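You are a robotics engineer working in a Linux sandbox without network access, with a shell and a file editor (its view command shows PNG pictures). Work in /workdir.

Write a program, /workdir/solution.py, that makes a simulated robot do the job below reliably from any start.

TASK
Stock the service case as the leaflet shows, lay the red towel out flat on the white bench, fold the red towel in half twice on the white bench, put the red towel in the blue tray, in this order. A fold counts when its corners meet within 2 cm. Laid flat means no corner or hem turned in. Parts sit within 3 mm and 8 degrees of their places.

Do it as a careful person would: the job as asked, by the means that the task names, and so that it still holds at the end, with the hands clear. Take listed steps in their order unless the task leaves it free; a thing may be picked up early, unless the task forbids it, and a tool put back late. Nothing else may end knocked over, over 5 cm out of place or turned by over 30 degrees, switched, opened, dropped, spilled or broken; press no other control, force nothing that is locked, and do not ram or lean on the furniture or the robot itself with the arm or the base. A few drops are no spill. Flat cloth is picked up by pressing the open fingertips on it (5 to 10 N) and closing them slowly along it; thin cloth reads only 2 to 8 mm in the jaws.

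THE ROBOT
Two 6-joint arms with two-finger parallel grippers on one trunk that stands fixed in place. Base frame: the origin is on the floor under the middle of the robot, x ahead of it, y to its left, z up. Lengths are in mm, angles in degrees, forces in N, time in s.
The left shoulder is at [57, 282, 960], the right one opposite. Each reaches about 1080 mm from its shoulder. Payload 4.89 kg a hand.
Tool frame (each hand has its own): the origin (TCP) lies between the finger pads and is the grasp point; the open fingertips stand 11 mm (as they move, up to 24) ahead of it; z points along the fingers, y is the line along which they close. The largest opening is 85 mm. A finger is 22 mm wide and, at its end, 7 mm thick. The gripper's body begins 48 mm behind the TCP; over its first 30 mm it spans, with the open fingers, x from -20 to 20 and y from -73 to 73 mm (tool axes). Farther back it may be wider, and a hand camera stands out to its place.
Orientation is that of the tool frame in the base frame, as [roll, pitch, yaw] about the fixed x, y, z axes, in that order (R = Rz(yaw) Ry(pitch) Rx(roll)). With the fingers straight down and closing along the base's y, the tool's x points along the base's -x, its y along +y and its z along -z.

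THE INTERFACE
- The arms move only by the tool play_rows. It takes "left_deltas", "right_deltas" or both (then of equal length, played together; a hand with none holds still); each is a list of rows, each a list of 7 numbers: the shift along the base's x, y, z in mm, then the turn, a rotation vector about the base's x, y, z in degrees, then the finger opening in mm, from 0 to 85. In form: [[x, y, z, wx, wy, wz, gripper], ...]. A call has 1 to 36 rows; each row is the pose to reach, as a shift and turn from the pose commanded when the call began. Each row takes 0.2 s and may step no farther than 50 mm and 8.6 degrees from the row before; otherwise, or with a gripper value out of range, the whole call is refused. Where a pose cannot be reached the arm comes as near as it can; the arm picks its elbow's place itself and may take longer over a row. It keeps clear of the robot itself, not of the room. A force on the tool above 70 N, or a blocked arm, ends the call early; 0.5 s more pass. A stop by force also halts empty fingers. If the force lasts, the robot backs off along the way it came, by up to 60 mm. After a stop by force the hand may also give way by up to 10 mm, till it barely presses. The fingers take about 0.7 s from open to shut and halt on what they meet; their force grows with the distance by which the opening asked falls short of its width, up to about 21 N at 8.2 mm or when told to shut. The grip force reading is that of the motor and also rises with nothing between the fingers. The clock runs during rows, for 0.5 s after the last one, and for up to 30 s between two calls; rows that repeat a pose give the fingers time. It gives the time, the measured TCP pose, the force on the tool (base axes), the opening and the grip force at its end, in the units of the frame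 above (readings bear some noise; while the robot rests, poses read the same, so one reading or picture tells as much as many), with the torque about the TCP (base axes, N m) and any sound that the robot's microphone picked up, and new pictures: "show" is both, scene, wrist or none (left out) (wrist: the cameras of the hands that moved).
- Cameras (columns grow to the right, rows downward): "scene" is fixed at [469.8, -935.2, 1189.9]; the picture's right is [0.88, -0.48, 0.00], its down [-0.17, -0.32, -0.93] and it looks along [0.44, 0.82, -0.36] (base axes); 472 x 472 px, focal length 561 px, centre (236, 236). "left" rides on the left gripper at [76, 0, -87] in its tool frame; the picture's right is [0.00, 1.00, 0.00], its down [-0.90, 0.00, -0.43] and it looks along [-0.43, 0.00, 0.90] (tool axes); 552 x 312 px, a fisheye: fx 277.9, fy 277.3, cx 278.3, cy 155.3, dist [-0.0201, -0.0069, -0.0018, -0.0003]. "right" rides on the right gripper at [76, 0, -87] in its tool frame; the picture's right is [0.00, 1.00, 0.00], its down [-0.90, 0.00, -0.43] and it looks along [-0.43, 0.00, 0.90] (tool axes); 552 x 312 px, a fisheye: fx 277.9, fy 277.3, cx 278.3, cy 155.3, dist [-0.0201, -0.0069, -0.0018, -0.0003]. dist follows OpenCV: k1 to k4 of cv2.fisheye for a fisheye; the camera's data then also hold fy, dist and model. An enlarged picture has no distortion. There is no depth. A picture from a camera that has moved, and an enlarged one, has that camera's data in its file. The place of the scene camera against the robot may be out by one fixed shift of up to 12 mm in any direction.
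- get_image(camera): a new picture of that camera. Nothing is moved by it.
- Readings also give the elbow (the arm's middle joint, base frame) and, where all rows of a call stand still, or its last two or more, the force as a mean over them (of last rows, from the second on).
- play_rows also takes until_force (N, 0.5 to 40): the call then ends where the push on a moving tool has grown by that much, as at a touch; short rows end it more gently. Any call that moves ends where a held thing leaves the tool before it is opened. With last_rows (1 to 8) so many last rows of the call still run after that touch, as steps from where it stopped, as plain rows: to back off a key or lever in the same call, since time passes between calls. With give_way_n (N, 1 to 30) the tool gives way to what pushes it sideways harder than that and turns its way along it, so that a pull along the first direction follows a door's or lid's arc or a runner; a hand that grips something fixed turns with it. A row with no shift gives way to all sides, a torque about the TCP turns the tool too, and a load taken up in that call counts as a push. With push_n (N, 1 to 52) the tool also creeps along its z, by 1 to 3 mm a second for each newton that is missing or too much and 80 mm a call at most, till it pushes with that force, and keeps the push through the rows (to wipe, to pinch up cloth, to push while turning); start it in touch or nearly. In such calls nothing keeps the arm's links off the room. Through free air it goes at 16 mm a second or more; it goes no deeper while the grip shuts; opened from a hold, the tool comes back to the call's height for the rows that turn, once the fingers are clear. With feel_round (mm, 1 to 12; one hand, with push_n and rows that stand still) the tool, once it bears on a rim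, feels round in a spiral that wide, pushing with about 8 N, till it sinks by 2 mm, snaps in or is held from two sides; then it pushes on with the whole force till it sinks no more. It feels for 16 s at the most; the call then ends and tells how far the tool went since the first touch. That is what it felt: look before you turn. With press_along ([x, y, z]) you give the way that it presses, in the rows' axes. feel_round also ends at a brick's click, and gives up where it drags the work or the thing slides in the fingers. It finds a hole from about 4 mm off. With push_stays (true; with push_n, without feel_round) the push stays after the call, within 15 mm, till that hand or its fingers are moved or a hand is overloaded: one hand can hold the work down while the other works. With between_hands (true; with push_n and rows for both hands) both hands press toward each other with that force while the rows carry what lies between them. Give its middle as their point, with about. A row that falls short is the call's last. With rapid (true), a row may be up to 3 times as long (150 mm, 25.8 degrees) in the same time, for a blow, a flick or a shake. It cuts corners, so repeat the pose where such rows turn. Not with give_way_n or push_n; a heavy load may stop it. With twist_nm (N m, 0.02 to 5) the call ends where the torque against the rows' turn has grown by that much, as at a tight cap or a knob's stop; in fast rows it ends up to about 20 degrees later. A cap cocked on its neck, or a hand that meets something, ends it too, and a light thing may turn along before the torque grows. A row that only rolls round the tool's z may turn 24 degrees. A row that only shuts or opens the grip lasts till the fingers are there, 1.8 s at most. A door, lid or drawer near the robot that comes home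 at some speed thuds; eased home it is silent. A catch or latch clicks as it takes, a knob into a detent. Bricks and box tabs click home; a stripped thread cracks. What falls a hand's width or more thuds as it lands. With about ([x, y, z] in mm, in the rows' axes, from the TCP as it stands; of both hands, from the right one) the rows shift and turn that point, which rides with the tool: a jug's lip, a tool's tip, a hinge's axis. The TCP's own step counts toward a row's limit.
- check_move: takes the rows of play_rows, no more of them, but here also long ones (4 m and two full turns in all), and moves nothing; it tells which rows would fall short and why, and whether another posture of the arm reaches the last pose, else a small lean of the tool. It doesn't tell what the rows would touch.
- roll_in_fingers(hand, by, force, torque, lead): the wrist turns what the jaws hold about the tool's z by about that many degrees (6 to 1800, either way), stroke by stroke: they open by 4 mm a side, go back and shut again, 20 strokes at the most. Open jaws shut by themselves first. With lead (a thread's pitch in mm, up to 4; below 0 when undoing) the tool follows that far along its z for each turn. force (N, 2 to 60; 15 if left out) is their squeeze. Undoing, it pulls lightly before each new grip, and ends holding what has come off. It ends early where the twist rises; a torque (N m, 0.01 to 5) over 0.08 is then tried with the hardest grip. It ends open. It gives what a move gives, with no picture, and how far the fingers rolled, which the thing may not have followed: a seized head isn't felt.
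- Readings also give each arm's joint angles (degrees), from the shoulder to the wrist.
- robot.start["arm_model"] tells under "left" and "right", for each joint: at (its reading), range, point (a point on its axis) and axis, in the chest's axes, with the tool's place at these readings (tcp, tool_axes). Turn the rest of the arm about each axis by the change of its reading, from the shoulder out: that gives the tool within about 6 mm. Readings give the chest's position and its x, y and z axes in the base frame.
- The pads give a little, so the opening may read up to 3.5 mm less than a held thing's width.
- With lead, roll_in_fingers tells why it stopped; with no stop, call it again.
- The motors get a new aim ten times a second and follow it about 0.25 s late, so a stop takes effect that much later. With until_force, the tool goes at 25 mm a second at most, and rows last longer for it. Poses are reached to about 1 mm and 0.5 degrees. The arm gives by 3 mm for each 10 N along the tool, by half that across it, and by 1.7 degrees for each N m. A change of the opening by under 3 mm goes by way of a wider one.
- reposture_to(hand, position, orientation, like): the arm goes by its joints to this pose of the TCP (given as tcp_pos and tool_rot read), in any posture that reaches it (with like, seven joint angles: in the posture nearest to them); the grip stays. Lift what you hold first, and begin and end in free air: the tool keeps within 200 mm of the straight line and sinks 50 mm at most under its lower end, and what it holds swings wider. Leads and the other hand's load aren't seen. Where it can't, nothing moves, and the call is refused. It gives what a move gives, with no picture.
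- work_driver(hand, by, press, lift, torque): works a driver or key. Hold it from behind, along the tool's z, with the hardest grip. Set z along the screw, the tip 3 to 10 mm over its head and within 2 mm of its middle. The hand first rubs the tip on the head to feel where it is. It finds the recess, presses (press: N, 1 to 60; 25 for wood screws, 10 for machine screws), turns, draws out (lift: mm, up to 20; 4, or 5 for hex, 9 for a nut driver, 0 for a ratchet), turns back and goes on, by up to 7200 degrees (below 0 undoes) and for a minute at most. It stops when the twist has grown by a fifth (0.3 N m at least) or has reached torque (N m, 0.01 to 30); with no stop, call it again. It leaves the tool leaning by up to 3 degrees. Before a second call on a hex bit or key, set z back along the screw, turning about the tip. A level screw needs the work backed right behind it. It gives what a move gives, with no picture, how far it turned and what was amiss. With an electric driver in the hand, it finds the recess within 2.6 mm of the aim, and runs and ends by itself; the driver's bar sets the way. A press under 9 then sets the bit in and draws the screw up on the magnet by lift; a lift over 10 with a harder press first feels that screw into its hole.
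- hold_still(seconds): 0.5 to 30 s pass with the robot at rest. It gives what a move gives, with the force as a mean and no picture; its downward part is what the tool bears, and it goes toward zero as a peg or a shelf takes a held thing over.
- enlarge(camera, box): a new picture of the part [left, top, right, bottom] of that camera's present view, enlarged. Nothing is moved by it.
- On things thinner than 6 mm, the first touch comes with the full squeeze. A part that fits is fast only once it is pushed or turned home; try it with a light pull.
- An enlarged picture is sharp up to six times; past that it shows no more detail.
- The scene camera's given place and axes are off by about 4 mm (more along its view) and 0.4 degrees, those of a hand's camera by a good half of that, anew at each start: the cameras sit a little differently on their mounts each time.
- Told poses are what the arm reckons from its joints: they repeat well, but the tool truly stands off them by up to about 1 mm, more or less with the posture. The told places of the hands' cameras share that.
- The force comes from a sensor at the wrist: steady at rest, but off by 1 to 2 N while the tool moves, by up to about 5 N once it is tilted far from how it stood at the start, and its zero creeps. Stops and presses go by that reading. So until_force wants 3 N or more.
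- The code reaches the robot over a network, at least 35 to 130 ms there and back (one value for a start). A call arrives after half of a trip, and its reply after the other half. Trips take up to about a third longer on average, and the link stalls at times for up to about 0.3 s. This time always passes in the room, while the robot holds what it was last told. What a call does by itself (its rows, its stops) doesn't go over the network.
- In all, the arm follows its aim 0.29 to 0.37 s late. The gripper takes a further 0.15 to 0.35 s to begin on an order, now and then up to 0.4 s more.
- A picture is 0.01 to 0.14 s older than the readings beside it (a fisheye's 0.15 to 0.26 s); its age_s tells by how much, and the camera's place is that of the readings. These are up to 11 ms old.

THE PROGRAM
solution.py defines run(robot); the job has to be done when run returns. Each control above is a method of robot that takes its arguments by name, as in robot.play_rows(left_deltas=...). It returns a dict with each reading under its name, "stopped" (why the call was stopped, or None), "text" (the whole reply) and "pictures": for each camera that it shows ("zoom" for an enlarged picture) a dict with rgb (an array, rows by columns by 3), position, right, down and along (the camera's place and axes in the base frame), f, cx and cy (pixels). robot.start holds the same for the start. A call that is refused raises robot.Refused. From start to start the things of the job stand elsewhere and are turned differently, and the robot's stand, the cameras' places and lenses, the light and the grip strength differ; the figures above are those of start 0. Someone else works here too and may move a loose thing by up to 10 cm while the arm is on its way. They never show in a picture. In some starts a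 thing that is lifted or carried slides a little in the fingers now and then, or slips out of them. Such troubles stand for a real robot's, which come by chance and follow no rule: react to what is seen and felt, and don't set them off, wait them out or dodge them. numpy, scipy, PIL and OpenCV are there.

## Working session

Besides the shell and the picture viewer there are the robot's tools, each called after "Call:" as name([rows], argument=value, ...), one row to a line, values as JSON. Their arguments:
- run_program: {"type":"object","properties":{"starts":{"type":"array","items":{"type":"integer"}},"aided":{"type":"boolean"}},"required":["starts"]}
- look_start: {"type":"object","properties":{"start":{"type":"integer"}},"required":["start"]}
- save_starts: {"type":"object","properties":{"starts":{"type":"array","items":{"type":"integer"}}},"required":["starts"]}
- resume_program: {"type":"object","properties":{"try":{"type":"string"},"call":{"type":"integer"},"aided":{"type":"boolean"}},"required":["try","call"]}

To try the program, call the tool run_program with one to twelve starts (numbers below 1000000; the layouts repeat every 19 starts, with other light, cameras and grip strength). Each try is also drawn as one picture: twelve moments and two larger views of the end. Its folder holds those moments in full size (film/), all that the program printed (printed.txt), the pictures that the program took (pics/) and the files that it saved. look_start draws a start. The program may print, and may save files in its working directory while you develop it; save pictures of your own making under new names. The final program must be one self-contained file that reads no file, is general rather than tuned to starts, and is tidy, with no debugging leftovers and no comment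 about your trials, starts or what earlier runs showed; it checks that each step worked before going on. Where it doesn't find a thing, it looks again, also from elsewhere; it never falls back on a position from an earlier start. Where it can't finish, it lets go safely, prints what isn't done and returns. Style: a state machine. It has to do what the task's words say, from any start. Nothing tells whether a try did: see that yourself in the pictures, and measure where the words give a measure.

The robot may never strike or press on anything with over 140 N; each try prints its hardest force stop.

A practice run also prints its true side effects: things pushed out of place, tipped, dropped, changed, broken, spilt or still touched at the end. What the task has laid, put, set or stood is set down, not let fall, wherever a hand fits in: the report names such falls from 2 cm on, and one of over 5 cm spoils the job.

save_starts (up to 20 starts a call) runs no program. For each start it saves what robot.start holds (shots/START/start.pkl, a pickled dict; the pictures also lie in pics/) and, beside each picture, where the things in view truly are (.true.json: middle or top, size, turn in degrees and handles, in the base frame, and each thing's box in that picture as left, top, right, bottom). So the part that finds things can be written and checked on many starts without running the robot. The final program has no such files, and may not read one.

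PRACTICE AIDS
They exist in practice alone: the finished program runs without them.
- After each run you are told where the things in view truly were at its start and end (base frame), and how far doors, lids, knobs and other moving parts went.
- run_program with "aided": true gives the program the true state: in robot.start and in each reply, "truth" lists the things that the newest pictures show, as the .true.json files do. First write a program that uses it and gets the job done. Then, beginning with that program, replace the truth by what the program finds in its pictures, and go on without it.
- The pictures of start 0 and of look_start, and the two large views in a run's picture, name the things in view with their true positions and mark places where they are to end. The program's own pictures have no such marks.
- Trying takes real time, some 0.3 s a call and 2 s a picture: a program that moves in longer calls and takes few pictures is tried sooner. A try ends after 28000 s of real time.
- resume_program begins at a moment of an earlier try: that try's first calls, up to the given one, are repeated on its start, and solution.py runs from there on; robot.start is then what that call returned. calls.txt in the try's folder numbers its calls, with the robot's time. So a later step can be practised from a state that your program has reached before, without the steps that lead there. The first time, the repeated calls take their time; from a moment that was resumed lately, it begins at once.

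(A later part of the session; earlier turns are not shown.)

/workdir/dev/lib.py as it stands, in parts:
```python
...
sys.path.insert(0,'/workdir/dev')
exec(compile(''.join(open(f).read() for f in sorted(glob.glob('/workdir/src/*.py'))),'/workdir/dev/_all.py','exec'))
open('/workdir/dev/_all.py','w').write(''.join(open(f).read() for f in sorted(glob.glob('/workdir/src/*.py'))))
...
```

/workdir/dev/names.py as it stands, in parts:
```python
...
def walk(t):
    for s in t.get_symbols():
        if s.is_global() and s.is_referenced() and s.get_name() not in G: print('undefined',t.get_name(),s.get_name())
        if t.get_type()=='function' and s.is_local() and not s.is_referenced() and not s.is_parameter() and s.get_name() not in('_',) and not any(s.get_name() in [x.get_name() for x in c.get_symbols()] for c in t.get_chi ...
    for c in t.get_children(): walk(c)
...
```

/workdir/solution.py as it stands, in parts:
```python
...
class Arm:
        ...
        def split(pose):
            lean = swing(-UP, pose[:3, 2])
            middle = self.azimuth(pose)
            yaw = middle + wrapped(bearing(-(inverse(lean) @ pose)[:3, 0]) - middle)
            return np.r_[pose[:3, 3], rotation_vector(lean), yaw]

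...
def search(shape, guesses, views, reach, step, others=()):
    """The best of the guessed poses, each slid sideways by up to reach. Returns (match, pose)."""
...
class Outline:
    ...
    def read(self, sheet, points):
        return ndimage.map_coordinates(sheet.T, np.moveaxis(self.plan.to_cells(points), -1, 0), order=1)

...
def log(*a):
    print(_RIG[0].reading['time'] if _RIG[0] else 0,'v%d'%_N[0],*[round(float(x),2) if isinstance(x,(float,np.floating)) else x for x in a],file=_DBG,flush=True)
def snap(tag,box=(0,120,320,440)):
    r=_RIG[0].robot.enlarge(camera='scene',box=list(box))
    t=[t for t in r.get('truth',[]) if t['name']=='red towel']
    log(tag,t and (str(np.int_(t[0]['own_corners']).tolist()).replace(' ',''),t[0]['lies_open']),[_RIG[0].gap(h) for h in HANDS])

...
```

```bash
cd /workdir && cat src/82_spreading.py src/84_folding.py src/86_tray.py src/90_job.py
```

```text
# ---------------------------------------------------------------- spreading the towel

PINCH_GAP = 40.0
PINCH_ALONG, PINCH_ASIDE = 25.0, 10.5    # from a corner to the middle of its pinch: along one hem, and in from it
STRETCH_HEIGHT = 350.0
DIAGONAL_HOLD, HEM_HOLD = 100.0, 155.0    # bearing from the left hand's corner into the cloth; mirrored for the right


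class Spreader(TowelHands):
    """Moves that lay the towel out flat. They take it by pinching up its corners, one hand after the other."""

    def __init__(self, rig, scene):
        super().__init__(rig, scene)
        self.span = None    # between the fingertips when the towel is just taut
        self.drop = None    # how far the towel hangs down from the hand that took it last
        self.twists = {}    # each hand's yaw, counted from the bearing of its corner into the cloth
        self.tip_ranks = itertools.cycle((0, 1, 0, 2))
        self.trailing_holds = itertools.cycle((100, 105, 150, 65))

    def plan_pinch(self, hand, tip, hem):
        """How to pinch a corner along its left (1) or right (-1) hem, the way that cloth folds best.

        Returns the hand, its pose, its twist and the direction from the outer finger to the inner one; else None.
        """
        along = tip.inward + hem * np.clip(tip.angle, 40, 100) / 2
        middle = tip.point + PINCH_ALONG * heading(along) + PINCH_ASIDE * heading(along - 90 * hem)
        for sense in (SIDE[hand], -SIDE[hand]):
            pose = self.pressing_pose(hand, middle, along + 90 * sense, PINCH_GAP, tilt=turn(*-heading(along + 90)))
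            if pose is not None and middle[0] > self.edge + 10 and self.scene.room(pose, PINCH_GAP) > 3 and all(
                    self.rig.arms_apart({hand: pose, other: self.rig.pose(other)}) for other in self.holds):
                return hand, pose, 45 * hem + 90 * sense, heading(along)
        return None

    def plan_pinches(self, hands, tips):
        """The best pinch for each tip that can be reached: where it can, along the hem that lies free farther."""
        pinches = []
        for tip in tips:
            ways = sorted(itertools.product(hands, (1, -1)), key=lambda way: (
                -SIDE[way[0]] * (tip.point[1] + 100), -tip.runs[way[1]] - 8 * way[1] * SIDE[way[0]]))
            pinches += itertools.islice(filter(None, (self.plan_pinch(hand, tip, hem) for hand, hem in ways)), 1)
        return pinches

    def pinch(self, hand, pose, twist, along):
        """Presses on the cloth and closes the outer finger toward the inner one."""
        rig = self.rig
        self.come_down({hand: pose}, PINCH_GAP)
        gaps = [PINCH_GAP] * 3 + [*np.linspace(PINCH_GAP, 0, 10), 0, 0]
        self.holds[hand], self.twists[hand] = tool_pose((0, 0, 0)), twist
        rig.play({hand: [(shift(*(along * (PINCH_GAP - gap) / 2)) @ rig.pose(hand), gap) for gap in gaps]}, push_n=6)
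        rig.go({hand: shift(z=8) @ rig.pose(hand)}, speed=40)
        log("twist", hand, twist); snap("pinched")
        if rig.gap(hand) < 1.7:
            self.let_go([hand])
            raise Trouble("the pinch caught too little cloth")

    def take_any_tip(self, outline):
        """Pinches a tip of the lying towel, not always the same one."""
        pinches = self.plan_pinches(HANDS, sorted(outline.tips(), key=lambda tip: -tip.quality))
        if not pinches:
            raise Trouble("the towel shows no tip to take")
        self.drop = length(TOWEL_SIDES) - 85
        self.pinch(*pinches[next(self.tip_ranks) % len(pinches)])

    def take_corner(self, outline, tips, direction):
        """Pinches, with the free hand, the tip that best juts out in this direction. Tells whether there was one."""
        outward = heading(direction)
        tips = [tip for tip in tips if tip.point @ outward > (outline.points @ outward).max() - 60]
        log("free", [(np.int_(t.point), int(t.inward), round(float(t.quality), 2), [int(r) for r in t.runs.values()]) for t in outline.tips() if t.point @ outward > (outline.points @ outward).max() - 60], len(tips))
        tips.sort(key=lambda tip: -tip.point @ outward - 80 * tip.quality)
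        pinches = self.plan_pinches([other_hand(*self.holds)], tips)
        if pinches:
            self.pinch(*pinches[0])
            self.drop = length(TOWEL_SIDES) - 42
        else:
            held = self.rig.pose(*self.holds)[:3, 3]
            self.drop = np.clip(length(outline.points - held[:2]).max() + 0.7 * (held[2] - self.level), 260, 420)
        return bool(pinches)

    def let_older_go(self):
        self.let_go(list(self.holds)[:1])

    def set_holds(self, inward, span=0.0):
        """Sets how the held corners are turned and how far apart they are."""
        for hand in self.holds:
            yaw = np.clip(wrapped(self.twists[hand] - SIDE[hand] * inward), -120, 120)
            self.holds[hand] = tool_pose((0, SIDE[hand] * span / 2, 0), yaw)

    def draw_out(self):
        """Lets the towel hang from one hand and trails its lowest corner onto the bench. Returns where that points."""
        (hand,) = self.holds
        rig, side, lane = self.rig, SIDE[hand], self.scene.lane
        first = min(lane + 90 - side * 190, 290)
        way = [(self.edge + 120 + np.clip((y - lane) / 5, -55, 15), y, z, 0, 0) for y, z in (
            (first, 455), (first, self.drop + 15), (first + side * 290, self.drop - 95),
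            (first + side * (self.drop + 45), 150))]
        self.set_holds(next(self.trailing_holds))
        rig.park(other_hand(hand))
        rig.go({hand: rig.raised(hand, rig.pose(hand), self.level + 340)}, speed=150)
        self.carry(way[:1], speed=130, rest=2)
        snap("hang")
        self.carry(way[1:], speed=100)
        self.scene.towel = np.array([self.edge + 120, first + side * 280])
        return -90 * side

    def stretch(self, inward):
        """Lifts the towel and moves the hands apart until it begins to pull."""
        def pull_at(span):
            self.set_holds(inward, span)
            self.carry([(self.edge + 110, self.scene.lane, STRETCH_HEIGHT, 0, 0)], speed=120, rest=2)
            return (rig.force("right") - rig.force("left"))[1] / 2

        rig = self.rig
        left, right = (placed(rig.pose(hand), fingertip(0) * UP) for hand in HANDS)
        span = max(length(left - right) - 40, 160)
        rig.go({hand: rig.raised(hand, rig.pose(hand), self.level + 170) for hand in HANDS}, speed=120)
        slack_pull = pull_at(span)
        while span < length(TOWEL_SIDES) - 75:
            span += 10
            pull = pull_at(span) - slack_pull
            log("pull", span, pull)
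            if pull > 1.0:
                break
        snap("stretched")
        self.span = span - 5

    def holds_diagonal(self):
        return self.span > length(TOWEL_SIDES) - 102

    def holds_hem(self):
        return TOWEL_SIDES.min() - 125 < self.span < TOWEL_SIDES.max() - 35

    def lay_doubled(self):
        """Lays the towel down as it hangs from its diagonal, its free corners pointing away."""
        self.set_holds(DIAGONAL_HOLD, self.span)
        way = (340, 260), (340, 205), (130, 105), (45, 15), (40, 4)
        self.carry([(self.edge + x, self.scene.lane, z, 0, 0) for x, z in way], speed=90)
        self.scene.towel = np.array([self.edge + 170, self.scene.lane])

    def lay_open(self):
        """Draws the hanging towel up over the bench's edge, which smooths it, and lays the held hem down."""
        depth = TOWEL_SIDES[int(self.span + 90 < TOWEL_SIDES.mean())]
        end, lane = self.edge + TOWEL_SIDES.max() - 10, self.scene.lane
        for inward in (HEM_HOLD, HEM_HOLD + 20):
            self.set_holds(inward, self.span)
            if all(self.scene.room(poses[0], PINCH_GAP) > 12 for poses in self.tool_poses([(end, lane, 0, 0, 0)]).values()):
                break
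        self.carry([(self.edge - 40, lane, STRETCH_HEIGHT, 0, 0)], speed=100, rest=2)
        self.carry([(self.edge - 30, lane, depth - 130, 0, 0)], speed=100, rest=2)
        self.carry([(self.edge + 150, lane, 0.34 * depth, 0, 0), (end - 20, lane, 22, 0, 0), (end, lane, 12, 0, 0)], speed=80)
        self.let_go(HANDS)


# ---------------------------------------------------------------- folding the towel

OVERHANG = 18.0     # how far a hem is slid past the bench's edge to be taken
EDGE_GAP = 2.0      # between the bench's edge and the fingertips that take it
SCOOP_PITCH = 30.0


class Folder(TowelHands):
    """Moves that fold the towel and put it away. They take it by a hem that hangs over the bench's edge."""

    def __init__(self, rig, scene):
        super().__init__(rig, scene)
        self.open_side = 1    # where the corners of the twice folded towel lie: to the left (1) or right (-1)

    def bring_to_edge(self, outline, side, spots):
        """Slides the towel until one side hangs over the bench's edge. Returns the new outline."""
        left, right = outline.corners[side], outline.corners[(side + 1) % 4]
        angle = wrapped(90 - bearing(left - right))
        depth = np.percentile((outline.middle - outline.hem(side)) @ heading(-angle), 50)
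        self.slide(spots, -angle, outline.middle, np.array([self.edge - OVERHANG + depth, outline.middle[1]]), angle)
        return self.look()

    def overhanging_hem(self, outline):
        """The ends of the hem that hangs over the edge, for each hand."""
        near = outline.points[np.abs(outline.points[:, 0] - self.edge) < 8]
        if outline.points[:, 0].min() > self.edge - OVERHANG / 2:
            raise Trouble("the hem does not hang over the edge")
        ends = {}
        for hand, side in SIDE.items():
            y = side * (side * near[:, 1]).max()
            ends[hand] = np.array([outline.points[np.abs(outline.points[:, 1] - y) < 35, 0].min(), y])
        return ends

    def scoop(self, places, splay):
        """Takes the overhanging hem at these y, one finger coming up from below."""
        middle = np.mean(list(places.values()))
        for hand, y in places.items():
            self.holds[hand] = shift(y=y - middle) @ turn(z=-SIDE[hand] * splay) @ turn(y=90) @ turn(z=SIDE[hand] * 90)

        def lower_finger_at(hand, back, height, gap):
            tips = shift(self.edge - EDGE_GAP - back, middle, self.level + height) @ turn(y=SCOOP_PITCH) @ self.holds[hand]
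            return tips @ shift(0, np.sign(tips[2, 1]) * gap / 2, -fingertip(gap))

        rig, gap = self.rig, 60
        rig.go({hand: [lower_finger_at(hand, 35, z, gap) for z in (60, -38)] for hand in places}, grip=gap)
        rig.go({hand: [lower_finger_at(hand, 0, z, gap) for z in (-38, -1)] for hand in places}, speed=50)
        rig.play({hand: [(lower_finger_at(hand, 0, -1, g), g) for g in [*np.linspace(50, 0, 6), 0, 0, 0, 0, 0]]
                  for hand in places})
        if any(rig.gap(hand) < 0.5 for hand in places):
            self.slip_out()
            raise Trouble("the hem did not come between the fingers")
        return middle

    def slip_out(self, gap=22.0):
        """Lifts the upper finger and draws the lower one out from under the hem."""
        rig = self.rig
        tips = {hand: rig.pose(hand) @ shift(z=fingertip(0)) for hand in self.holds}
        rig.play({hand: [(pose @ shift(0, np.sign(pose[2, 1]) * g / 2, -fingertip(g)), g)
                         for g in (gap / 2, gap, gap, gap, gap)] for hand, pose in tips.items()})
        rig.go({hand: rig.pose(hand) @ shift(z=-45) for hand in tips}, speed=100)
        self.holds.clear()

    def bottom_corner(self, hand, expected):
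        """Where a corner of the part that already lies on the bench is."""
        middle = np.append(expected, self.level + 2)
        plan = Plan(middle, 60.0, middle[2], 1.0)
        patches = plan.patches(plan.cover([self.rig.look_at(hand, middle, 70)], "red"), 300)
        if not patches:
            raise Trouble("the lower corner of the fold is not to be seen")
        points = max(patches, key=len)
        return points[(points @ (-1, SIDE[hand])).argmax()]

    def fold(self, outline, depth):
        """Lifts the towel by its overhanging hem, lays half of it down and brings the hem back over that half."""
        ends = self.overhanging_hem(outline)
        width = ends["left"][1] - ends["right"][1]
        y = self.scoop({hand: end[1] - SIDE[hand] * 17 for hand, end in ends.items()}, 15)
        start = self.edge + 45
        self.carry([(self.edge + 12, y, 50, 35, 0), (self.edge + 100, y, 0.55 * depth, 70, 0),
                    (self.edge + 160, y, depth + 12, 85, 0), (start - 45, y, depth, 85, 0)], rest=4)
        self.carry([(start + 25, y, depth - 36, 85, 0), (start + depth / 2 + 35, y, depth / 2 - 30, 85, 0),
                    (start + depth / 4 + 8, y, depth / 4, 60, 0)], speed=70, rest=1)
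        targets = {}
        for hand, side in SIDE.items():
            in_jaws = np.clip(self.edge - EDGE_GAP - ends[hand][0], OVERHANG - EDGE_GAP - 3, 30)
            targets[hand] = self.bottom_corner(hand, (start - 15, y + side * width / 2)) + (in_jaws - 2, 0)
        middle, yaw = (targets["left"] + targets["right"]) / 2, bearing(targets["left"] - targets["right"]) - 90
        log("fold", ends, targets)
        self.carry([(*middle, 13, 48, yaw)], speed=60, rest=1)
        self.slip_out()

    def near_hem_to_edge(self, outline):
        right, _, _, left = outline.corners
        across = unit(left - right)
        ahead = heading(bearing(across) - 90)
        return self.bring_to_edge(outline, 3, {"left": left + 48 * ahead - 58 * across, "right": right + 48 * ahead + 58 * across})

    def lay_afresh(self, outline):
        """Lifts the towel by its near hem, so that the far corners fall open, and lays it down toward the robot."""
        depth = TOWEL_SIDES[int(outline.sides[3] < TOWEL_SIDES.mean())]
        ends = self.overhanging_hem(self.near_hem_to_edge(outline))
        y = self.scoop({hand: end[1] - SIDE[hand] * 17 for hand, end in ends.items()}, 15)
        far, lane = self.edge + 12 + depth, self.scene.lane
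        self.carry([(self.edge + 12, y, 50, 35, 0), (self.edge + 100, y, 0.55 * depth, 70, 0),
                    (self.edge + 160, y, depth + 12, 70, 0), (far + 25, lane, depth - 5, 40, 0)], rest=5)
        snap("hang")
        self.carry([(far - 40, lane, depth - 45, 45, 0), (far - depth / 2 - 10, lane, depth / 2 - 20, 55, 0),
                    (self.edge + 50, lane, 25, 48, 0), (self.edge + 28, lane, 9, 48, 0)], speed=70, rest=1)
        snap("laid")
        self.slip_out()
        self.scene.towel = np.array([far - depth / 2, lane])

    def fold_first(self, outline):
        self.fold(self.near_hem_to_edge(outline), outline.length)

    def fold_second(self, outline):
        """Turns the strip end-on to the edge, the nearer arm taking the far end, and folds it."""
        depth = outline.width
        spots = {hand: outline.middle + side * (depth / 2 - 42) * heading(outline.yaw + 90) for hand, side in SIDE.items()}
        self.open_side = 1 if outline.middle[1] > 0 else -1
        self.fold(self.bring_to_edge(outline, 1 - self.open_side, spots), depth)

    def put_in_tray(self, outline):
        """Takes the folded towel by its longer open side and lays it in the tray, which stands near."""
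        side = 3 if outline.sides[3] > outline.sides[0] else 1 + self.open_side
        depth = outline.sides[[side - 1, (side + 1) % 4]].mean()
        hand = "left" if outline.middle[1] > 0 else "right"
        ends = self.overhanging_hem(self.bring_to_edge(outline, side, {hand: outline.middle}))
        y = self.scoop({hand: end[1] - SIDE[hand] * 20 for hand, end in ends.items()}, 15)
        tray = self.scene.tray
        yaw = wrapped(bearing(tray[:3, 1]), 180)

        def over_tray(ahead, height, pitch):
            return (*(tray[:2, 3] + ahead * heading(yaw)), height, pitch, yaw)

        self.carry([(self.edge + 12, y, 50, 35, 0), (self.edge + 70, y, depth + 45, 75, 0),
                    over_tray(depth / 2 - 5, depth + 45, 75)], rest=3); snap("over")
        self.carry([over_tray(depth / 2 - 5, depth - 5, 75), over_tray(5, 0.65 * depth, 60),
                    over_tray(30 - depth / 2, 0.3 * depth, 50), over_tray(20 - depth / 2, 15, 50)], speed=50); snap("down")
        self.slip_out(18)


# ---------------------------------------------------------------- the tray

class TrayMover:
    """Slides the tray out of the towel's way, within reach of both hands, and back to its place."""

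    def __init__(self, rig, scene):
        self.rig, self.scene = rig, scene
        self.home = None    # where the tray stood before it was first moved

    def sight(self):
        """Sees where the tray is now. Returns the picture."""
        rig, scene, middle = self.rig, self.scene, self.scene.tray[:3, 3]
        hand = "left" if middle[1] > 0 else "right"
        rig.park(other_hand(hand))
        goal = rig.raised(hand, tool_pose(middle - (120, 0, 0), 0, 12), BENCH_HEIGHT + 290)
        rig.travel({hand: goal}, BENCH_HEIGHT + 170, WIDE_OPEN)
        view = rig.look_at(hand, middle, 230)
        if not scene.find_tray([view]):
            scene.find_tray(scene.sweep())
            raise Trouble("the tray is not where it was")
        return view

    def choose_grasp(self, way):
        """A hand, and its pose on one of the short walls, that can follow the tray along this way."""
        wall = TRAY.pieces[0].half[0] - 2
        for lean, along, hand, end, facing in itertools.product(range(0, 41, 4), (0, 50), HANDS, (1, -1), (1, -1)):
            tips = (end * wall, -facing * along, 9 + PAD_HALF_WIDTH * np.sin(np.radians(lean)))
            grasp = tool_pose(tips, 90 * facing, lean) @ shift(z=-fingertip(4))
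            if all(self.rig.arm[hand].slack(pose @ grasp) > 3 for pose in way):
                log("tray grasp", lean, along, hand, end, facing)
                return hand, grasp
        raise Trouble("the tray is out of reach")

    def slide_to(self, goal):
        """Slides the tray from where it was just seen, passing nearer the robot than what stands beside it."""
        rig, tray = self.rig, self.scene.tray
        goal = goal @ turn(z=180 * (goal[:3, 0] @ tray[:3, 0] < 0))
        nearer, farther = sorted((tray, goal), key=lambda pose: pose[0, 3])
        way = [tray, shift(x=max(nearer[0, 3] - farther[0, 3], -140)) @ farther, goal]
        hand, grasp = self.choose_grasp(way)
        rig.park(other_hand(hand))
        rig.travel({hand: shift(z=32) @ tray @ grasp}, CLEAR_HEIGHT, 20.0)
        if rig.move({hand: tray @ grasp}, speed=25, until_force=8):
            raise Trouble("the fingers met the tray's rim")
        rig.set_grip([hand], 0)
        if not 0.8 < rig.gap(hand) < 9:
            raise Trouble("the tray's wall is not in the fingers")
        self.home = tray if self.home is None else self.home
        self.scene.tray = goal
        rig.move({hand: [shift(z=0.7) @ pose @ grasp for pose in way[1:]]}, speed=80, rest=1)
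        rig.set_grip([hand], 14)
        rig.go({hand: shift(z=50) @ rig.pose(hand)}, speed=100)
        self.sight()
        if length((self.scene.tray - goal)[:2, 3]) > 15:
            raise Trouble("the tray did not follow the hand")

    def holds_towel(self):
        """Looks whether the folded towel lies within the tray's walls."""
        view, tray = self.sight(), self.scene.tray
        plan = Plan(tray[:3, 3], 190.0, tray[2, 3] + 10)
        patches = plan.patches(plan.cover([view], "red"), 0.19 * TOWEL_SIDES.prod())
        if not patches:
            return False
        inside = placed(inverse(tray), np.pad(patches[0], ((0, 0), (0, 1))))[:, :2]
        log("in tray", inside.min(0), inside.max(0), cv2.contourArea(np.float32(inside)))
        return (np.abs(inside) < np.add(TRAY.pieces[0].half, 4)).all()


# ---------------------------------------------------------------- the state machine

STEPS = ("stocking the service case", "laying the towel out flat", "the first fold", "the second fold",
         "putting the towel in the tray", "sliding the tray back to its place")
STOCKED, FLAT, FOLDED_ONCE, FOLDED_TWICE, IN_TRAY, TIDY = range(1, len(STEPS) + 1)


class Job:
    """Each state is a method that does one step, checks it and returns the next state."""

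    def __init__(self, robot):
        self.troubles = (Trouble, robot.Refused)
        self.rig = Rig(robot)
        self.scene = Scene(self.rig)
        self.stocker, self.spreader, self.folder, self.tray = (
            skill(self.rig, self.scene) for skill in (Stocker, Spreader, Folder, TrayMover))
        self.progress = 0      # how many of the steps are done
        self.part = None       # the part that is being stocked
        self.outline = None    # of the towel, as last seen
        self.sides = None      # that the flat or folded towel should have by now
        # For each state: how often it may be entered, and the state that follows when it meets trouble.
        self.rules = {
            self.survey: (16, self.survey),
            self.take_part: (28, self.put_part_back),
            self.seat_part: (20, self.put_part_back),
            self.put_part_back: (12, self.survey),
            self.make_room: (10, self.make_room),
            self.spread_towel: (24, self.regain_towel),
            self.take_far_corner: (40, self.regain_towel),
            self.take_next_corner: (20, self.regain_towel),
            self.open_towel: (12, self.regain_towel),
            self.regain_towel: (16, self.set_towel_down),
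            self.smooth_towel: (10, self.set_towel_down),
            self.check_towel: (26, self.make_room),
            self.fold_once: (6, self.set_towel_down),
            self.fold_again: (6, self.set_towel_down),
            self.fetch_tray: (8, self.fetch_tray),
            self.fill_tray: (4, self.set_towel_down),
            self.set_towel_down: (12, self.set_towel_down),
            self.give_up: (2, self.give_up),
            self.return_tray: (4, self.return_tray),
            self.withdraw: (2, self.withdraw),
        }

    def run(self, state):
        visits = Counter()
        endings = {self.give_up: self.return_tray, self.return_tray: self.withdraw, self.withdraw: None}
        while state:
            visits[state] += 1
            limit, after_trouble = self.rules[state]
            note_state(self, state)
            try:
                state = state() if visits[state] <= limit else endings.get(state, self.give_up)
            except self.troubles as trouble:
                print(f"{state.__name__}: {trouble}"); log("TROUBLE", trouble); snap("trouble")
                state = after_trouble
        print("The job is done." if self.progress == TIDY else "Not done: " + "; ".join(STEPS[self.progress:]))

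    def survey(self):
        scene = self.scene
        views = scene.sweep()
        if scene.bench is None:
            scene.measure_bench(views)
        missing = scene.identify(views)
        if missing:
            raise Trouble("not found: " + ", ".join(missing))
        self.stocker.visit_case()
        return self.take_part

    def take_part(self):
        self.part = next((part for part in self.scene.parts if not part.seated), None)
        if self.part is None:
            self.progress = STOCKED
            return self.make_room
        self.stocker.choose_grasp(self.part)
        return self.seat_part if self.stocker.pick(self.part) else self.survey

    def seat_part(self):
        stocker, part = self.stocker, self.part
        stocker.carry(part)
        if not stocker.insert(part):
            raise Trouble(f"the {part.name} does not go into its seat")
        stocker.release(part)
        part.seated = stocker.is_seated(part)
        return self.take_part if part.seated else self.survey

    def put_part_back(self):
        self.stocker.put_back(self.part)
        return self.survey

    def make_room(self):
        scene = self.scene
        scene.lane = max(placed(scene.case, CASE.points)[:, 1].max() + 205, 30)
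        self.tray.sight()
        rim = placed(scene.tray, TRAY.points)
        if ((rim[:, 0] < scene.edge + 395) & (np.abs(rim[:, 1] - scene.lane) < 215)).any():
            y = max(scene.tray[1, 3], min(scene.case[1, 3] + 495, scene.bench[1, 3] + BENCH_HALF[1] - 130))
            self.tray.slide_to(shift(scene.edge + 500, y, scene.bench[2, 3]) @ turn(z=90))
        return self.spread_towel

    def spread_towel(self):
        self.outline = self.spreader.look()
        snap("look")
        if self.outline.offers_near_hem():
            return self.smooth_towel
        self.spreader.take_any_tip(self.outline)
        return self.take_far_corner

    def take_far_corner(self):
        spreader = self.spreader
        if len(spreader.holds) == 2:
            spreader.let_older_go()
        for least_quality in (0.4, 0, 0):
            direction, outline = spreader.draw_out(), spreader.look()
            if spreader.take_corner(outline, [tip for tip in outline.tips() if tip.quality > least_quality], direction):
                spreader.stretch(DIAGONAL_HOLD)
                return self.take_next_corner if spreader.holds_diagonal() else self.take_far_corner
        return self.set_towel_down

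    def take_next_corner(self):
        spreader = self.spreader
        spreader.lay_doubled()
        spreader.let_older_go()
        outline = spreader.look()
        if not spreader.take_corner(outline, outline.upper_corners(), 0):
            return self.take_far_corner
        spreader.stretch(HEM_HOLD)
        return self.open_towel if spreader.holds_hem() else self.take_far_corner

    def open_towel(self):
        self.spreader.lay_open()
        return self.spread_towel

    def regain_towel(self):
        self.spreader.open_empty_hands()
        return self.take_far_corner if self.spreader.holds else self.spread_towel

    def smooth_towel(self):
        self.folder.lay_afresh(self.outline)
        self.progress, self.sides = FLAT, TOWEL_SIDES
        return self.check_towel

    def check_towel(self):
        progress, self.progress = self.progress, STOCKED
        self.outline = self.folder.look()
        snap("flat" if progress == FLAT else "folded")
        flaw = self.outline.flaw(self.sides, 13 if progress == FLAT else 20)
        if flaw:
            raise Trouble(f"{STEPS[progress - 1]} went wrong: {flaw}")
        self.progress = progress
        return {FLAT: self.fold_once, FOLDED_ONCE: self.fold_again, FOLDED_TWICE: self.fetch_tray}[progress]

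    def fold_once(self):
        self.folder.fold_first(self.outline)
        self.progress, self.sides = FOLDED_ONCE, (self.outline.width, self.outline.length / 2)
        return self.check_towel

    def fold_again(self):
        self.folder.fold_second(self.outline)
        self.progress, self.sides = FOLDED_TWICE, (self.outline.length, self.outline.width / 2)
        return self.check_towel

    def fetch_tray(self):
        scene = self.scene
        self.tray.sight()
        self.tray.slide_to(shift(self.outline.points[:, 0].max() + 115, scene.lane, scene.bench[2, 3]) @ turn(z=90))
        return self.fill_tray

    def fill_tray(self):
        self.folder.put_in_tray(self.folder.look())
        snap("in tray")
        if not self.tray.holds_towel():
            raise Trouble("the towel does not lie within the tray")
        self.progress = IN_TRAY
        return self.return_tray

    def set_towel_down(self):
        self.folder.set_down()
        return self.check_towel if self.progress >= FLAT else self.spread_towel

    def give_up(self):
        if self.part:
            self.stocker.put_back(self.part)
        self.folder.set_down()
        return self.return_tray

    def return_tray(self):
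        if self.tray.home is not None:
            self.tray.sight()
            self.tray.slide_to(self.tray.home)
        if self.progress == IN_TRAY:
            self.progress = TIDY
        snap("end")
        return self.withdraw

    def withdraw(self):
        self.rig.set_grip(HANDS, 40.0)
        for hand in HANDS:
            self.rig.park(hand)


def run(robot):
    job = Job(robot)
    job.run(job.survey)
```

```bash
cd /workdir && cat > dev/final.py <<'EOF'
"""Builds the final solution.py from src/ without the development calls."""
import ast, glob, re, sys
src = "".join(open(f).read() for f in sorted(glob.glob('/workdir/src/*.py')))
DEV = {'log', 'snap', 'note_state'}
tree = ast.parse(src)
lines = src.split('\n')
cuts = []
for node in ast.walk(tree):
    dev = (isinstance(node, ast.Expr) and isinstance(node.value, ast.Call) and isinstance(node.value.func, ast.Name) and node.value.func.id in DEV) or \
          (isinstance(node, ast.Assign) and isinstance(node.targets[0], ast.Name) and node.targets[0].id == 'note')
    if dev:
        assert node.lineno == node.end_lineno, lines[node.lineno - 1]
        cuts.append((node.lineno - 1, node.col_offset, node.end_col_offset))
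for i, a, b in sorted(cuts, reverse=True):
    l = lines[i][:a] + lines[i][b:]
    lines[i] = l
for i in {c[0] for c in cuts}:
    l = re.sub(r'[; ]+$', '', lines[i])
    lines[i] = l if l.strip() else None
out = '\n'.join(l for l in lines if l is not None).rstrip() + '\n'
ast.parse(out)
for word in ('log(', 'snap(', 'true_', 'truth', 'open(', 'note_state'):
    hits = [l for l in out.split('\n') if re.search(r'(?<![a-z_])' + re.escape(word), l)]
    assert not hits, hits
open(sys.argv[1] if len(sys.argv) > 1 else '/workdir/solution.py', 'w').write(out)
print(len(out.split('\n')), 'lines; longest', max(map(len, out.split('\n'))))
EOF
python3 dev/final.py && python3 dev/names.py solution.py | grep -v unused | head; python3 -m pyflakes solution.py 2>&1 | head; cp solution.py /workdir/dev/final_v1.py
```

```text
2044 lines; longest 131
once __post_init__
python3.13: No module named pyflakes
```

Call:
run_program(starts=[100,101,102,103,105,106,107,109])

```text
start 100: the program ran to its end; ended at 1132 s after 552 calls; force stops 0; side effects: none; picture: runs/045_start100/film.png
truly, at the start (base frame, mm): service case middle [927.0, -224.0, 756.0], turned 4.0 degrees; belt carton middle [738.0, -247.0, 775.0], turned -77.0 degrees; rod oil bottle middle [764.0, -6.0, 778.0], turned -99.0 degrees; swab tube middle [741.0, -93.0, 781.0], turned -95.0 degrees; spare feed motor middle [729.0, 106.0, 769.0], turned 139.0 degrees; grease pot middle [930.0, -44.0, 758.0], turned 55.0 degrees; fuse carton middle [670.0, -86.0, 760.0], turned 8.0 degrees; flanged idler middle [654.0, -216.0, 749.0], turned 178.0 degrees; idler spring middle [818.0, -359.0, 761.0], turned 37.0 degrees; small tape roll middle [700.0, -362.0, 749.0], turned 107.0 degrees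; red towel middle [752.0, 443.0, 758.0], its own corners [[726.0, 466.0, 741.0], [698.0, 340.0, 741.0], [761.0, 384.0, 756.0], [822.0, 563.0, 741.0]], 28% lying open; white bench top [945.0, 150.0, 740.0], turned -90.0 degrees; blue tray top [1109.0, 449.0, 744.0], turned -84.0 degrees; spring stand middle [655.0, -275.0, 749.0], turned 0.0 degrees
truly, at the end (base frame, mm): service case middle [927.0, -224.0, 756.0], turned 4.0 degrees; belt carton middle [859.0, -181.0, 780.0], turned 4.0 degrees; rod oil bottle middle [924.0, -177.0, 783.0], turned -123.0 degrees; swab tube middle [987.0, -173.0, 786.0], turned -98.0 degrees; spare feed motor middle [863.0, -227.0, 774.0], turned -176.0 degrees; grease pot middle [926.0, -223.0, 763.0], turned 4.0 degrees; fuse carton middle [990.0, -219.0, 765.0], turned 4.0 degrees; flanged idler middle [866.0, -275.0, 766.0], turned 116.0 degrees; idler spring middle [929.0, -270.0, 766.0], turned -1.0 degrees; small tape roll middle [993.0, -265.0, 766.0], turned -176.0 degrees; red towel middle [1103.0, 446.0, 748.0], its own corners [[1037.0, 354.0, 748.0], [1050.0, 354.0, 754.0], [1046.0, 358.0, 754.0], [1035.0, 357.0, 745.0]], 27% lying open; white bench top [945.0, 150.0, 740.0], turned -90.0 degrees; blue tray top [1107.0, 447.0, 744.0], turned -84.0 degrees; spring stand middle [655.0, -275.0, 749.0], turned 0.0 degrees
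The job is done.

start 101: the program ran to its end; ended at 879 s after 472 calls; force stops 0; side effects: none; picture: runs/045_start101/film.png
truly, at the start (base frame, mm): service case middle [967.0, -349.0, 756.0], turned 90.0 degrees; belt carton middle [715.0, -457.0, 775.0], turned -79.0 degrees; rod oil bottle middle [829.0, -471.0, 778.0], turned -118.0 degrees; swab tube middle [885.0, -149.0, 781.0], turned -75.0 degrees; spare feed motor middle [662.0, -487.0, 769.0], turned -104.0 degrees; grease pot middle [818.0, -370.0, 758.0], turned -28.0 degrees; fuse carton middle [904.0, -62.0, 760.0], turned 157.0 degrees; flanged idler middle [730.0, -62.0, 749.0], turned -160.0 degrees; idler spring middle [704.0, -318.0, 761.0], turned -51.0 degrees; small tape roll middle [648.0, -237.0, 749.0], turned -89.0 degrees; red towel middle [757.0, 378.0, 760.0], its own corners [[733.0, 397.0, 741.0], [716.0, 263.0, 745.0], [772.0, 313.0, 771.0], [815.0, 507.0, 741.0]], 25% lying open; white bench top [945.0, 50.0, 740.0], turned -90.0 degrees; blue tray top [1097.0, 399.0, 744.0], turned -119.0 degrees; spring stand middle [655.0, -375.0, 749.0], turned 0.0 degrees
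truly, at the end (base frame, mm): service case middle [967.0, -349.0, 756.0], turned 90.0 degrees; belt carton middle [921.0, -414.0, 780.0], turned -90.0 degrees; rod oil bottle middle [920.0, -349.0, 783.0], turned -128.0 degrees; swab tube middle [920.0, -285.0, 786.0], turned -78.0 degrees; spare feed motor middle [967.0, -414.0, 774.0], turned -94.0 degrees; grease pot middle [966.0, -349.0, 763.0], turned -90.0 degrees; fuse carton middle [967.0, -285.0, 765.0], turned 90.0 degrees; flanged idler middle [1014.0, -413.0, 766.0], turned 161.0 degrees; idler spring middle [1014.0, -349.0, 766.0], turned -51.0 degrees; small tape roll middle [1014.0, -285.0, 766.0], turned -80.0 degrees; red towel middle [1089.0, 407.0, 749.0], its own corners [[1057.0, 513.0, 761.0], [1059.0, 513.0, 745.0], [1068.0, 513.0, 751.0], [1067.0, 510.0, 749.0]], 27% lying open; white bench top [945.0, 50.0, 740.0], turned -90.0 degrees; blue tray top [1097.0, 397.0, 744.0], turned -119.0 degrees; spring stand middle [655.0, -375.0, 749.0], turned 0.0 degrees
spread_towel: the pinch caught too little cloth
The job is done.

start 102: the program ran to its end; ended at 862 s after 461 calls; force stops 0; side effects: none; picture: runs/045_start102/film.png
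truly, at the start (base frame, mm): service case middle [930.0, -302.0, 756.0], turned -99.0 degrees; belt carton middle [731.0, -192.0, 775.0], turned 175.0 degrees; rod oil bottle middle [655.0, -300.0, 778.0], turned 163.0 degrees; swab tube middle [795.0, -215.0, 781.0], turned -74.0 degrees; spare feed motor middle [741.0, -379.0, 769.0], turned -127.0 degrees; grease pot middle [745.0, -135.0, 758.0], turned 97.0 degrees; fuse carton middle [746.0, -451.0, 760.0], turned -68.0 degrees; flanged idler middle [770.0, -509.0, 749.0], turned 178.0 degrees; idler spring middle [674.0, -376.0, 761.0], turned 69.0 degrees; small tape roll middle [888.0, -495.0, 749.0], turned -76.0 degrees; red towel middle [752.0, 257.0, 760.0], its own corners [[727.0, 271.0, 741.0], [724.0, 138.0, 741.0], [754.0, 185.0, 769.0], [822.0, 366.0, 741.0]], 25% lying open; white bench top [945.0, -50.0, 740.0], turned -90.0 degrees; blue tray top [1008.0, 332.0, 744.0], turned -112.0 degrees; spring stand middle [655.0, -475.0, 749.0], turned 0.0 degrees
truly, at the end (base frame, mm): service case middle [930.0, -302.0, 756.0], turned -99.0 degrees; belt carton middle [986.0, -246.0, 780.0], turned 81.0 degrees; rod oil bottle middle [976.0, -310.0, 783.0], turned -159.0 degrees; swab tube middle [965.0, -373.0, 786.0], turned -87.0 degrees; spare feed motor middle [940.0, -239.0, 774.0], turned -110.0 degrees; grease pot middle [930.0, -302.0, 763.0], turned 80.0 degrees; fuse carton middle [919.0, -365.0, 765.0], turned -100.0 degrees; flanged idler middle [894.0, -231.0, 766.0], turned -173.0 degrees; idler spring middle [883.0, -294.0, 766.0], turned 82.0 degrees; small tape roll middle [873.0, -357.0, 766.0], turned -86.0 degrees; red towel middle [1007.0, 336.0, 747.0], its own corners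 [[974.0, 443.0, 745.0], [970.0, 442.0, 746.0], [970.0, 438.0, 748.0], [977.0, 438.0, 756.0]], 27% lying open; white bench top [945.0, -50.0, 740.0], turned -90.0 degrees; blue tray top [1008.0, 333.0, 744.0], turned -111.0 degrees; spring stand middle [655.0, -475.0, 749.0], turned 0.0 degrees
The job is done.

start 103: the program ran to its end; ended at 979 s after 501 calls; force stops 0; side effects: none; picture: runs/045_start103/film.png
truly, at the start (base frame, mm): service case middle [956.0, -264.0, 756.0], turned 83.0 degrees; belt carton middle [857.0, -3.0, 775.0], turned -86.0 degrees; rod oil bottle middle [663.0, -467.0, 778.0], turned -65.0 degrees; swab tube middle [788.0, -216.0, 781.0], turned -106.0 degrees; spare feed motor middle [798.0, -31.0, 769.0], turned -167.0 degrees; grease pot middle [724.0, -243.0, 758.0], turned 128.0 degrees; fuse carton middle [978.0, -431.0, 760.0], turned 169.0 degrees; flanged idler middle [709.0, -399.0, 749.0], turned 109.0 degrees; idler spring middle [616.0, -469.0, 761.0], turned -134.0 degrees; small tape roll middle [664.0, -83.0, 749.0], turned -78.0 degrees; red towel middle [717.0, 402.0, 759.0], its own corners [[696.0, 431.0, 741.0], [645.0, 311.0, 741.0], [715.0, 321.0, 767.0], [818.0, 500.0, 741.0]], 28% lying open; white bench top [945.0, 50.0, 740.0], turned -90.0 degrees; blue tray top [994.0, 432.0, 744.0], turned -95.0 degrees; spring stand middle [655.0, -375.0, 749.0], turned 0.0 degrees
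truly, at the end (base frame, mm): service case middle [956.0, -264.0, 756.0], turned 83.0 degrees; belt carton middle [901.0, -322.0, 780.0], turned -97.0 degrees; rod oil bottle middle [909.0, -258.0, 783.0], turned -30.0 degrees; swab tube middle [917.0, -195.0, 786.0], turned -98.0 degrees; spare feed motor middle [948.0, -327.0, 774.0], turned 164.0 degrees; grease pot middle [956.0, -265.0, 763.0], turned 83.0 degrees; fuse carton middle [964.0, -200.0, 765.0], turned -97.0 degrees; flanged idler middle [995.0, -333.0, 766.0], turned 110.0 degrees; idler spring middle [1002.0, -270.0, 766.0], turned -105.0 degrees; small tape roll middle [1011.0, -206.0, 766.0], turned -91.0 degrees; red towel middle [982.0, 431.0, 750.0], its own corners [[911.0, 351.0, 762.0], [907.0, 352.0, 758.0], [904.0, 356.0, 757.0], [912.0, 357.0, 767.0]], 26% lying open; white bench top [945.0, 50.0, 740.0], turned -90.0 degrees; blue tray top [994.0, 431.0, 744.0], turned -95.0 degrees; spring stand middle [655.0, -375.0, 749.0], turned 0.0 degrees
The job is done.

start 105: the program ran to its end; ended at 1105 s after 561 calls; force stops 0; side effects: none; picture: runs/045_start105/film.png
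truly, at the start (base frame, mm): service case middle [878.0, -457.0, 756.0], turned -15.0 degrees; belt carton middle [663.0, -156.0, 775.0], turned -17.0 degrees; rod oil bottle middle [748.0, -247.0, 778.0], turned 64.0 degrees; swab tube middle [804.0, -201.0, 781.0], turned -86.0 degrees; spare feed motor middle [643.0, -261.0, 769.0], turned -118.0 degrees; grease pot middle [762.0, -144.0, 758.0], turned -87.0 degrees; fuse carton middle [934.0, -203.0, 760.0], turned 6.0 degrees; flanged idler middle [892.0, -121.0, 749.0], turned 37.0 degrees; idler spring middle [687.0, -416.0, 761.0], turned 125.0 degrees; small tape roll middle [672.0, -343.0, 749.0], turned -76.0 degrees; red towel middle [755.0, 332.0, 760.0], its own corners [[727.0, 345.0, 741.0], [709.0, 214.0, 741.0], [752.0, 252.0, 777.0], [826.0, 439.0, 741.0]], 30% lying open; white bench top [945.0, -50.0, 740.0], turned -90.0 degrees; blue tray top [1102.0, 252.0, 744.0], turned -58.0 degrees; spring stand middle [655.0, -475.0, 749.0], turned 0.0 degrees
truly, at the end (base frame, mm): service case middle [878.0, -457.0, 756.0], turned -15.0 degrees; belt carton middle [827.0, -395.0, 780.0], turned -15.0 degrees; rod oil bottle middle [890.0, -411.0, 783.0], turned 50.0 degrees; swab tube middle [951.0, -427.0, 786.0], turned -113.0 degrees; spare feed motor middle [816.0, -441.0, 774.0], turned -64.0 degrees; grease pot middle [877.0, -456.0, 763.0], turned 165.0 degrees; fuse carton middle [940.0, -473.0, 765.0], turned -15.0 degrees; flanged idler middle [804.0, -486.0, 766.0], turned -54.0 degrees; idler spring middle [866.0, -503.0, 766.0], turned 74.0 degrees; small tape roll middle [928.0, -519.0, 766.0], turned -148.0 degrees; red towel middle [1101.0, 257.0, 748.0], its own corners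 [[999.0, 293.0, 755.0], [996.0, 293.0, 748.0], [997.0, 289.0, 747.0], [1000.0, 291.0, 745.0]], 27% lying open; white bench top [945.0, -50.0, 740.0], turned -90.0 degrees; blue tray top [1107.0, 255.0, 744.0], turned -58.0 degrees; spring stand middle [655.0, -475.0, 749.0], turned 0.0 degrees
take_next_corner: the pinch caught too little cloth
take_far_corner: the pinch caught too little cloth
The job is done.

start 106: the program ran to its end; ended at 837 s after 504 calls; force stops 0; side effects: none; picture: runs/045_start106/film.png
truly, at the start (base frame, mm): service case middle [928.0, -350.0, 756.0], turned -67.0 degrees; belt carton middle [689.0, -427.0, 775.0], turned -10.0 degrees; rod oil bottle middle [862.0, -645.0, 778.0], turned -120.0 degrees; swab tube middle [783.0, -355.0, 781.0], turned -78.0 degrees; spare feed motor middle [690.0, -362.0, 769.0], turned 6.0 degrees; grease pot middle [675.0, -258.0, 758.0], turned -176.0 degrees; fuse carton middle [963.0, -558.0, 760.0], turned 84.0 degrees; flanged idler middle [829.0, -556.0, 749.0], turned -10.0 degrees; idler spring middle [727.0, -179.0, 761.0], turned -46.0 degrees; small tape roll middle [753.0, -543.0, 749.0], turned 121.0 degrees; red towel middle [722.0, 265.0, 760.0], its own corners [[701.0, 274.0, 741.0], [651.0, 168.0, 742.0], [713.0, 186.0, 763.0], [831.0, 377.0, 741.0]], 28% lying open; white bench top [945.0, -100.0, 740.0], turned -90.0 degrees; blue tray top [973.0, 114.0, 744.0], turned -101.0 degrees; spring stand middle [655.0, -525.0, 749.0], turned 0.0 degrees
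truly, at the end (base frame, mm): service case middle [928.0, -350.0, 756.0], turned -67.0 degrees; belt carton middle [946.0, -272.0, 780.0], turned -67.0 degrees; rod oil bottle middle [971.0, -331.0, 783.0], turned -109.0 degrees; swab tube middle [997.0, -391.0, 786.0], turned -82.0 degrees; spare feed motor middle [903.0, -291.0, 774.0], turned 18.0 degrees; grease pot middle [928.0, -349.0, 763.0], turned -68.0 degrees; fuse carton middle [953.0, -409.0, 765.0], turned 113.0 degrees; flanged idler middle [860.0, -309.0, 766.0], turned 10.0 degrees; idler spring middle [884.0, -368.0, 766.0], turned -56.0 degrees; small tape roll middle [910.0, -427.0, 766.0], turned 153.0 degrees; red towel middle [964.0, 118.0, 747.0], its own corners [[913.0, 216.0, 752.0], [911.0, 214.0, 748.0], [909.0, 214.0, 747.0], [916.0, 219.0, 745.0]], 27% lying open; white bench top [945.0, -100.0, 740.0], turned -90.0 degrees; blue tray top [970.0, 117.0, 744.0], turned -101.0 degrees; spring stand middle [655.0, -525.0, 749.0], turned 0.0 degrees
The job is done.

start 107: the program ran to its end; ended at 1202 s after 629 calls; force stops 0; side effects: none; picture: runs/045_start107/film.png
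truly, at the start (base frame, mm): service case middle [957.0, -478.0, 756.0], turned -85.0 degrees; belt carton middle [924.0, -320.0, 775.0], turned -69.0 degrees; rod oil bottle middle [809.0, -532.0, 778.0], turned -21.0 degrees; swab tube middle [815.0, -240.0, 781.0], turned -80.0 degrees; spare feed motor middle [919.0, -624.0, 769.0], turned 142.0 degrees; grease pot middle [800.0, -446.0, 758.0], turned 163.0 degrees; fuse carton middle [796.0, -189.0, 760.0], turned 20.0 degrees; flanged idler middle [653.0, -220.0, 749.0], turned 30.0 degrees; idler spring middle [645.0, -370.0, 761.0], turned 107.0 degrees; small tape roll middle [709.0, -404.0, 749.0], turned -169.0 degrees; red towel middle [746.0, 271.0, 759.0], its own corners [[718.0, 309.0, 742.0], [683.0, 166.0, 741.0], [751.0, 178.0, 763.0], [823.0, 382.0, 741.0]], 28% lying open; white bench top [945.0, -100.0, 740.0], turned -90.0 degrees; blue tray top [1062.0, 197.0, 744.0], turned -109.0 degrees; spring stand middle [655.0, -525.0, 749.0], turned 0.0 degrees
truly, at the end (base frame, mm): service case middle [957.0, -478.0, 756.0], turned -85.0 degrees; belt carton middle [998.0, -410.0, 780.0], turned -86.0 degrees; rod oil bottle middle [1003.0, -473.0, 783.0], turned -25.0 degrees; swab tube middle [1009.0, -538.0, 786.0], turned -87.0 degrees; spare feed motor middle [952.0, -413.0, 774.0], turned 152.0 degrees; grease pot middle [957.0, -478.0, 763.0], turned 95.0 degrees; fuse carton middle [961.0, -542.0, 765.0], turned 95.0 degrees; flanged idler middle [904.0, -417.0, 766.0], turned 34.0 degrees; idler spring middle [909.0, -481.0, 766.0], turned 99.0 degrees; small tape roll middle [916.0, -545.0, 766.0], turned -164.0 degrees; red towel middle [758.0, 30.0, 741.0], its own corners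 [[905.0, -145.0, 741.0], [892.0, 190.0, 741.0], [610.0, 209.0, 741.0], [608.0, -148.0, 743.0]], 99% lying open; white bench top [945.0, -100.0, 740.0], turned -90.0 degrees; blue tray top [1063.0, 197.0, 744.0], turned -109.0 degrees; spring stand middle [655.0, -525.0, 749.0], turned 0.0 degrees
check_towel: laying the towel out flat went wrong: a corner is turned in
check_towel: laying the towel out flat went wrong: a corner is turned in
check_towel: laying the towel out flat went wrong: a corner is turned in
check_towel: laying the towel out flat went wrong: a corner is turned in
check_towel: laying the towel out flat went wrong: a corner is turned in
check_towel: laying the towel out flat went wrong: a corner is turned in
check_towel: laying the towel out flat went wrong: a corner is turned in
check_towel: laying the towel out flat went wrong: a corner is turned in
check_towel: laying the towel out flat went wrong: a corner is turned in
check_towel: laying the towel out flat went wrong: a corner is turned in
Not done: laying the towel out flat; the first fold; the second fold; putting the towel in the tray; sliding the tray back to its place

start 109: the program ran to its end; ended at 853 s after 455 calls; force stops 0; side effects: none; picture: runs/045_start109/film.png
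truly, at the start (base frame, mm): service case middle [929.0, -284.0, 756.0], turned -91.0 degrees; belt carton middle [803.0, -151.0, 775.0], turned -15.0 degrees; rod oil bottle middle [789.0, -206.0, 778.0], turned 101.0 degrees; swab tube middle [737.0, -308.0, 781.0], turned -105.0 degrees; spare feed motor middle [702.0, -564.0, 769.0], turned 155.0 degrees; grease pot middle [875.0, -438.0, 758.0], turned -4.0 degrees; fuse carton middle [676.0, -395.0, 760.0], turned 117.0 degrees; flanged idler middle [676.0, -248.0, 749.0], turned -27.0 degrees; idler spring middle [782.0, -299.0, 761.0], turned -39.0 degrees; small tape roll middle [934.0, -508.0, 749.0], turned 74.0 degrees; red towel middle [739.0, 311.0, 759.0], its own corners [[713.0, 345.0, 741.0], [654.0, 223.0, 742.0], [705.0, 237.0, 770.0], [871.0, 393.0, 743.0]], 29% lying open; blue tray top [1068.0, 282.0, 744.0], turned -109.0 degrees; spring stand middle [655.0, -475.0, 749.0], turned 0.0 degrees
truly, at the end (base frame, mm): service case middle [929.0, -284.0, 756.0], turned -91.0 degrees; belt carton middle [977.0, -221.0, 780.0], turned -90.0 degrees; rod oil bottle middle [976.0, -284.0, 783.0], turned 41.0 degrees; swab tube middle [975.0, -349.0, 786.0], turned -97.0 degrees; spare feed motor middle [930.0, -220.0, 774.0], turned -179.0 degrees; grease pot middle [929.0, -284.0, 763.0], turned 89.0 degrees; fuse carton middle [929.0, -348.0, 765.0], turned 89.0 degrees; flanged idler middle [883.0, -219.0, 766.0], turned -33.0 degrees; idler spring middle [882.0, -284.0, 766.0], turned -43.0 degrees; small tape roll middle [882.0, -347.0, 766.0], turned 67.0 degrees; red towel middle [1062.0, 277.0, 752.0], its own corners [[977.0, 221.0, 745.0], [975.0, 235.0, 753.0], [961.0, 228.0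, 749.0], [959.0, 226.0, 748.0]], 27% lying open; white bench top [945.0, -50.0, 740.0], turned -90.0 degrees; blue tray top [1066.0, 283.0, 744.0], turned -108.0 degrees; spring stand middle [655.0, -475.0, 749.0], turned 0.0 degrees
The job is done.
```

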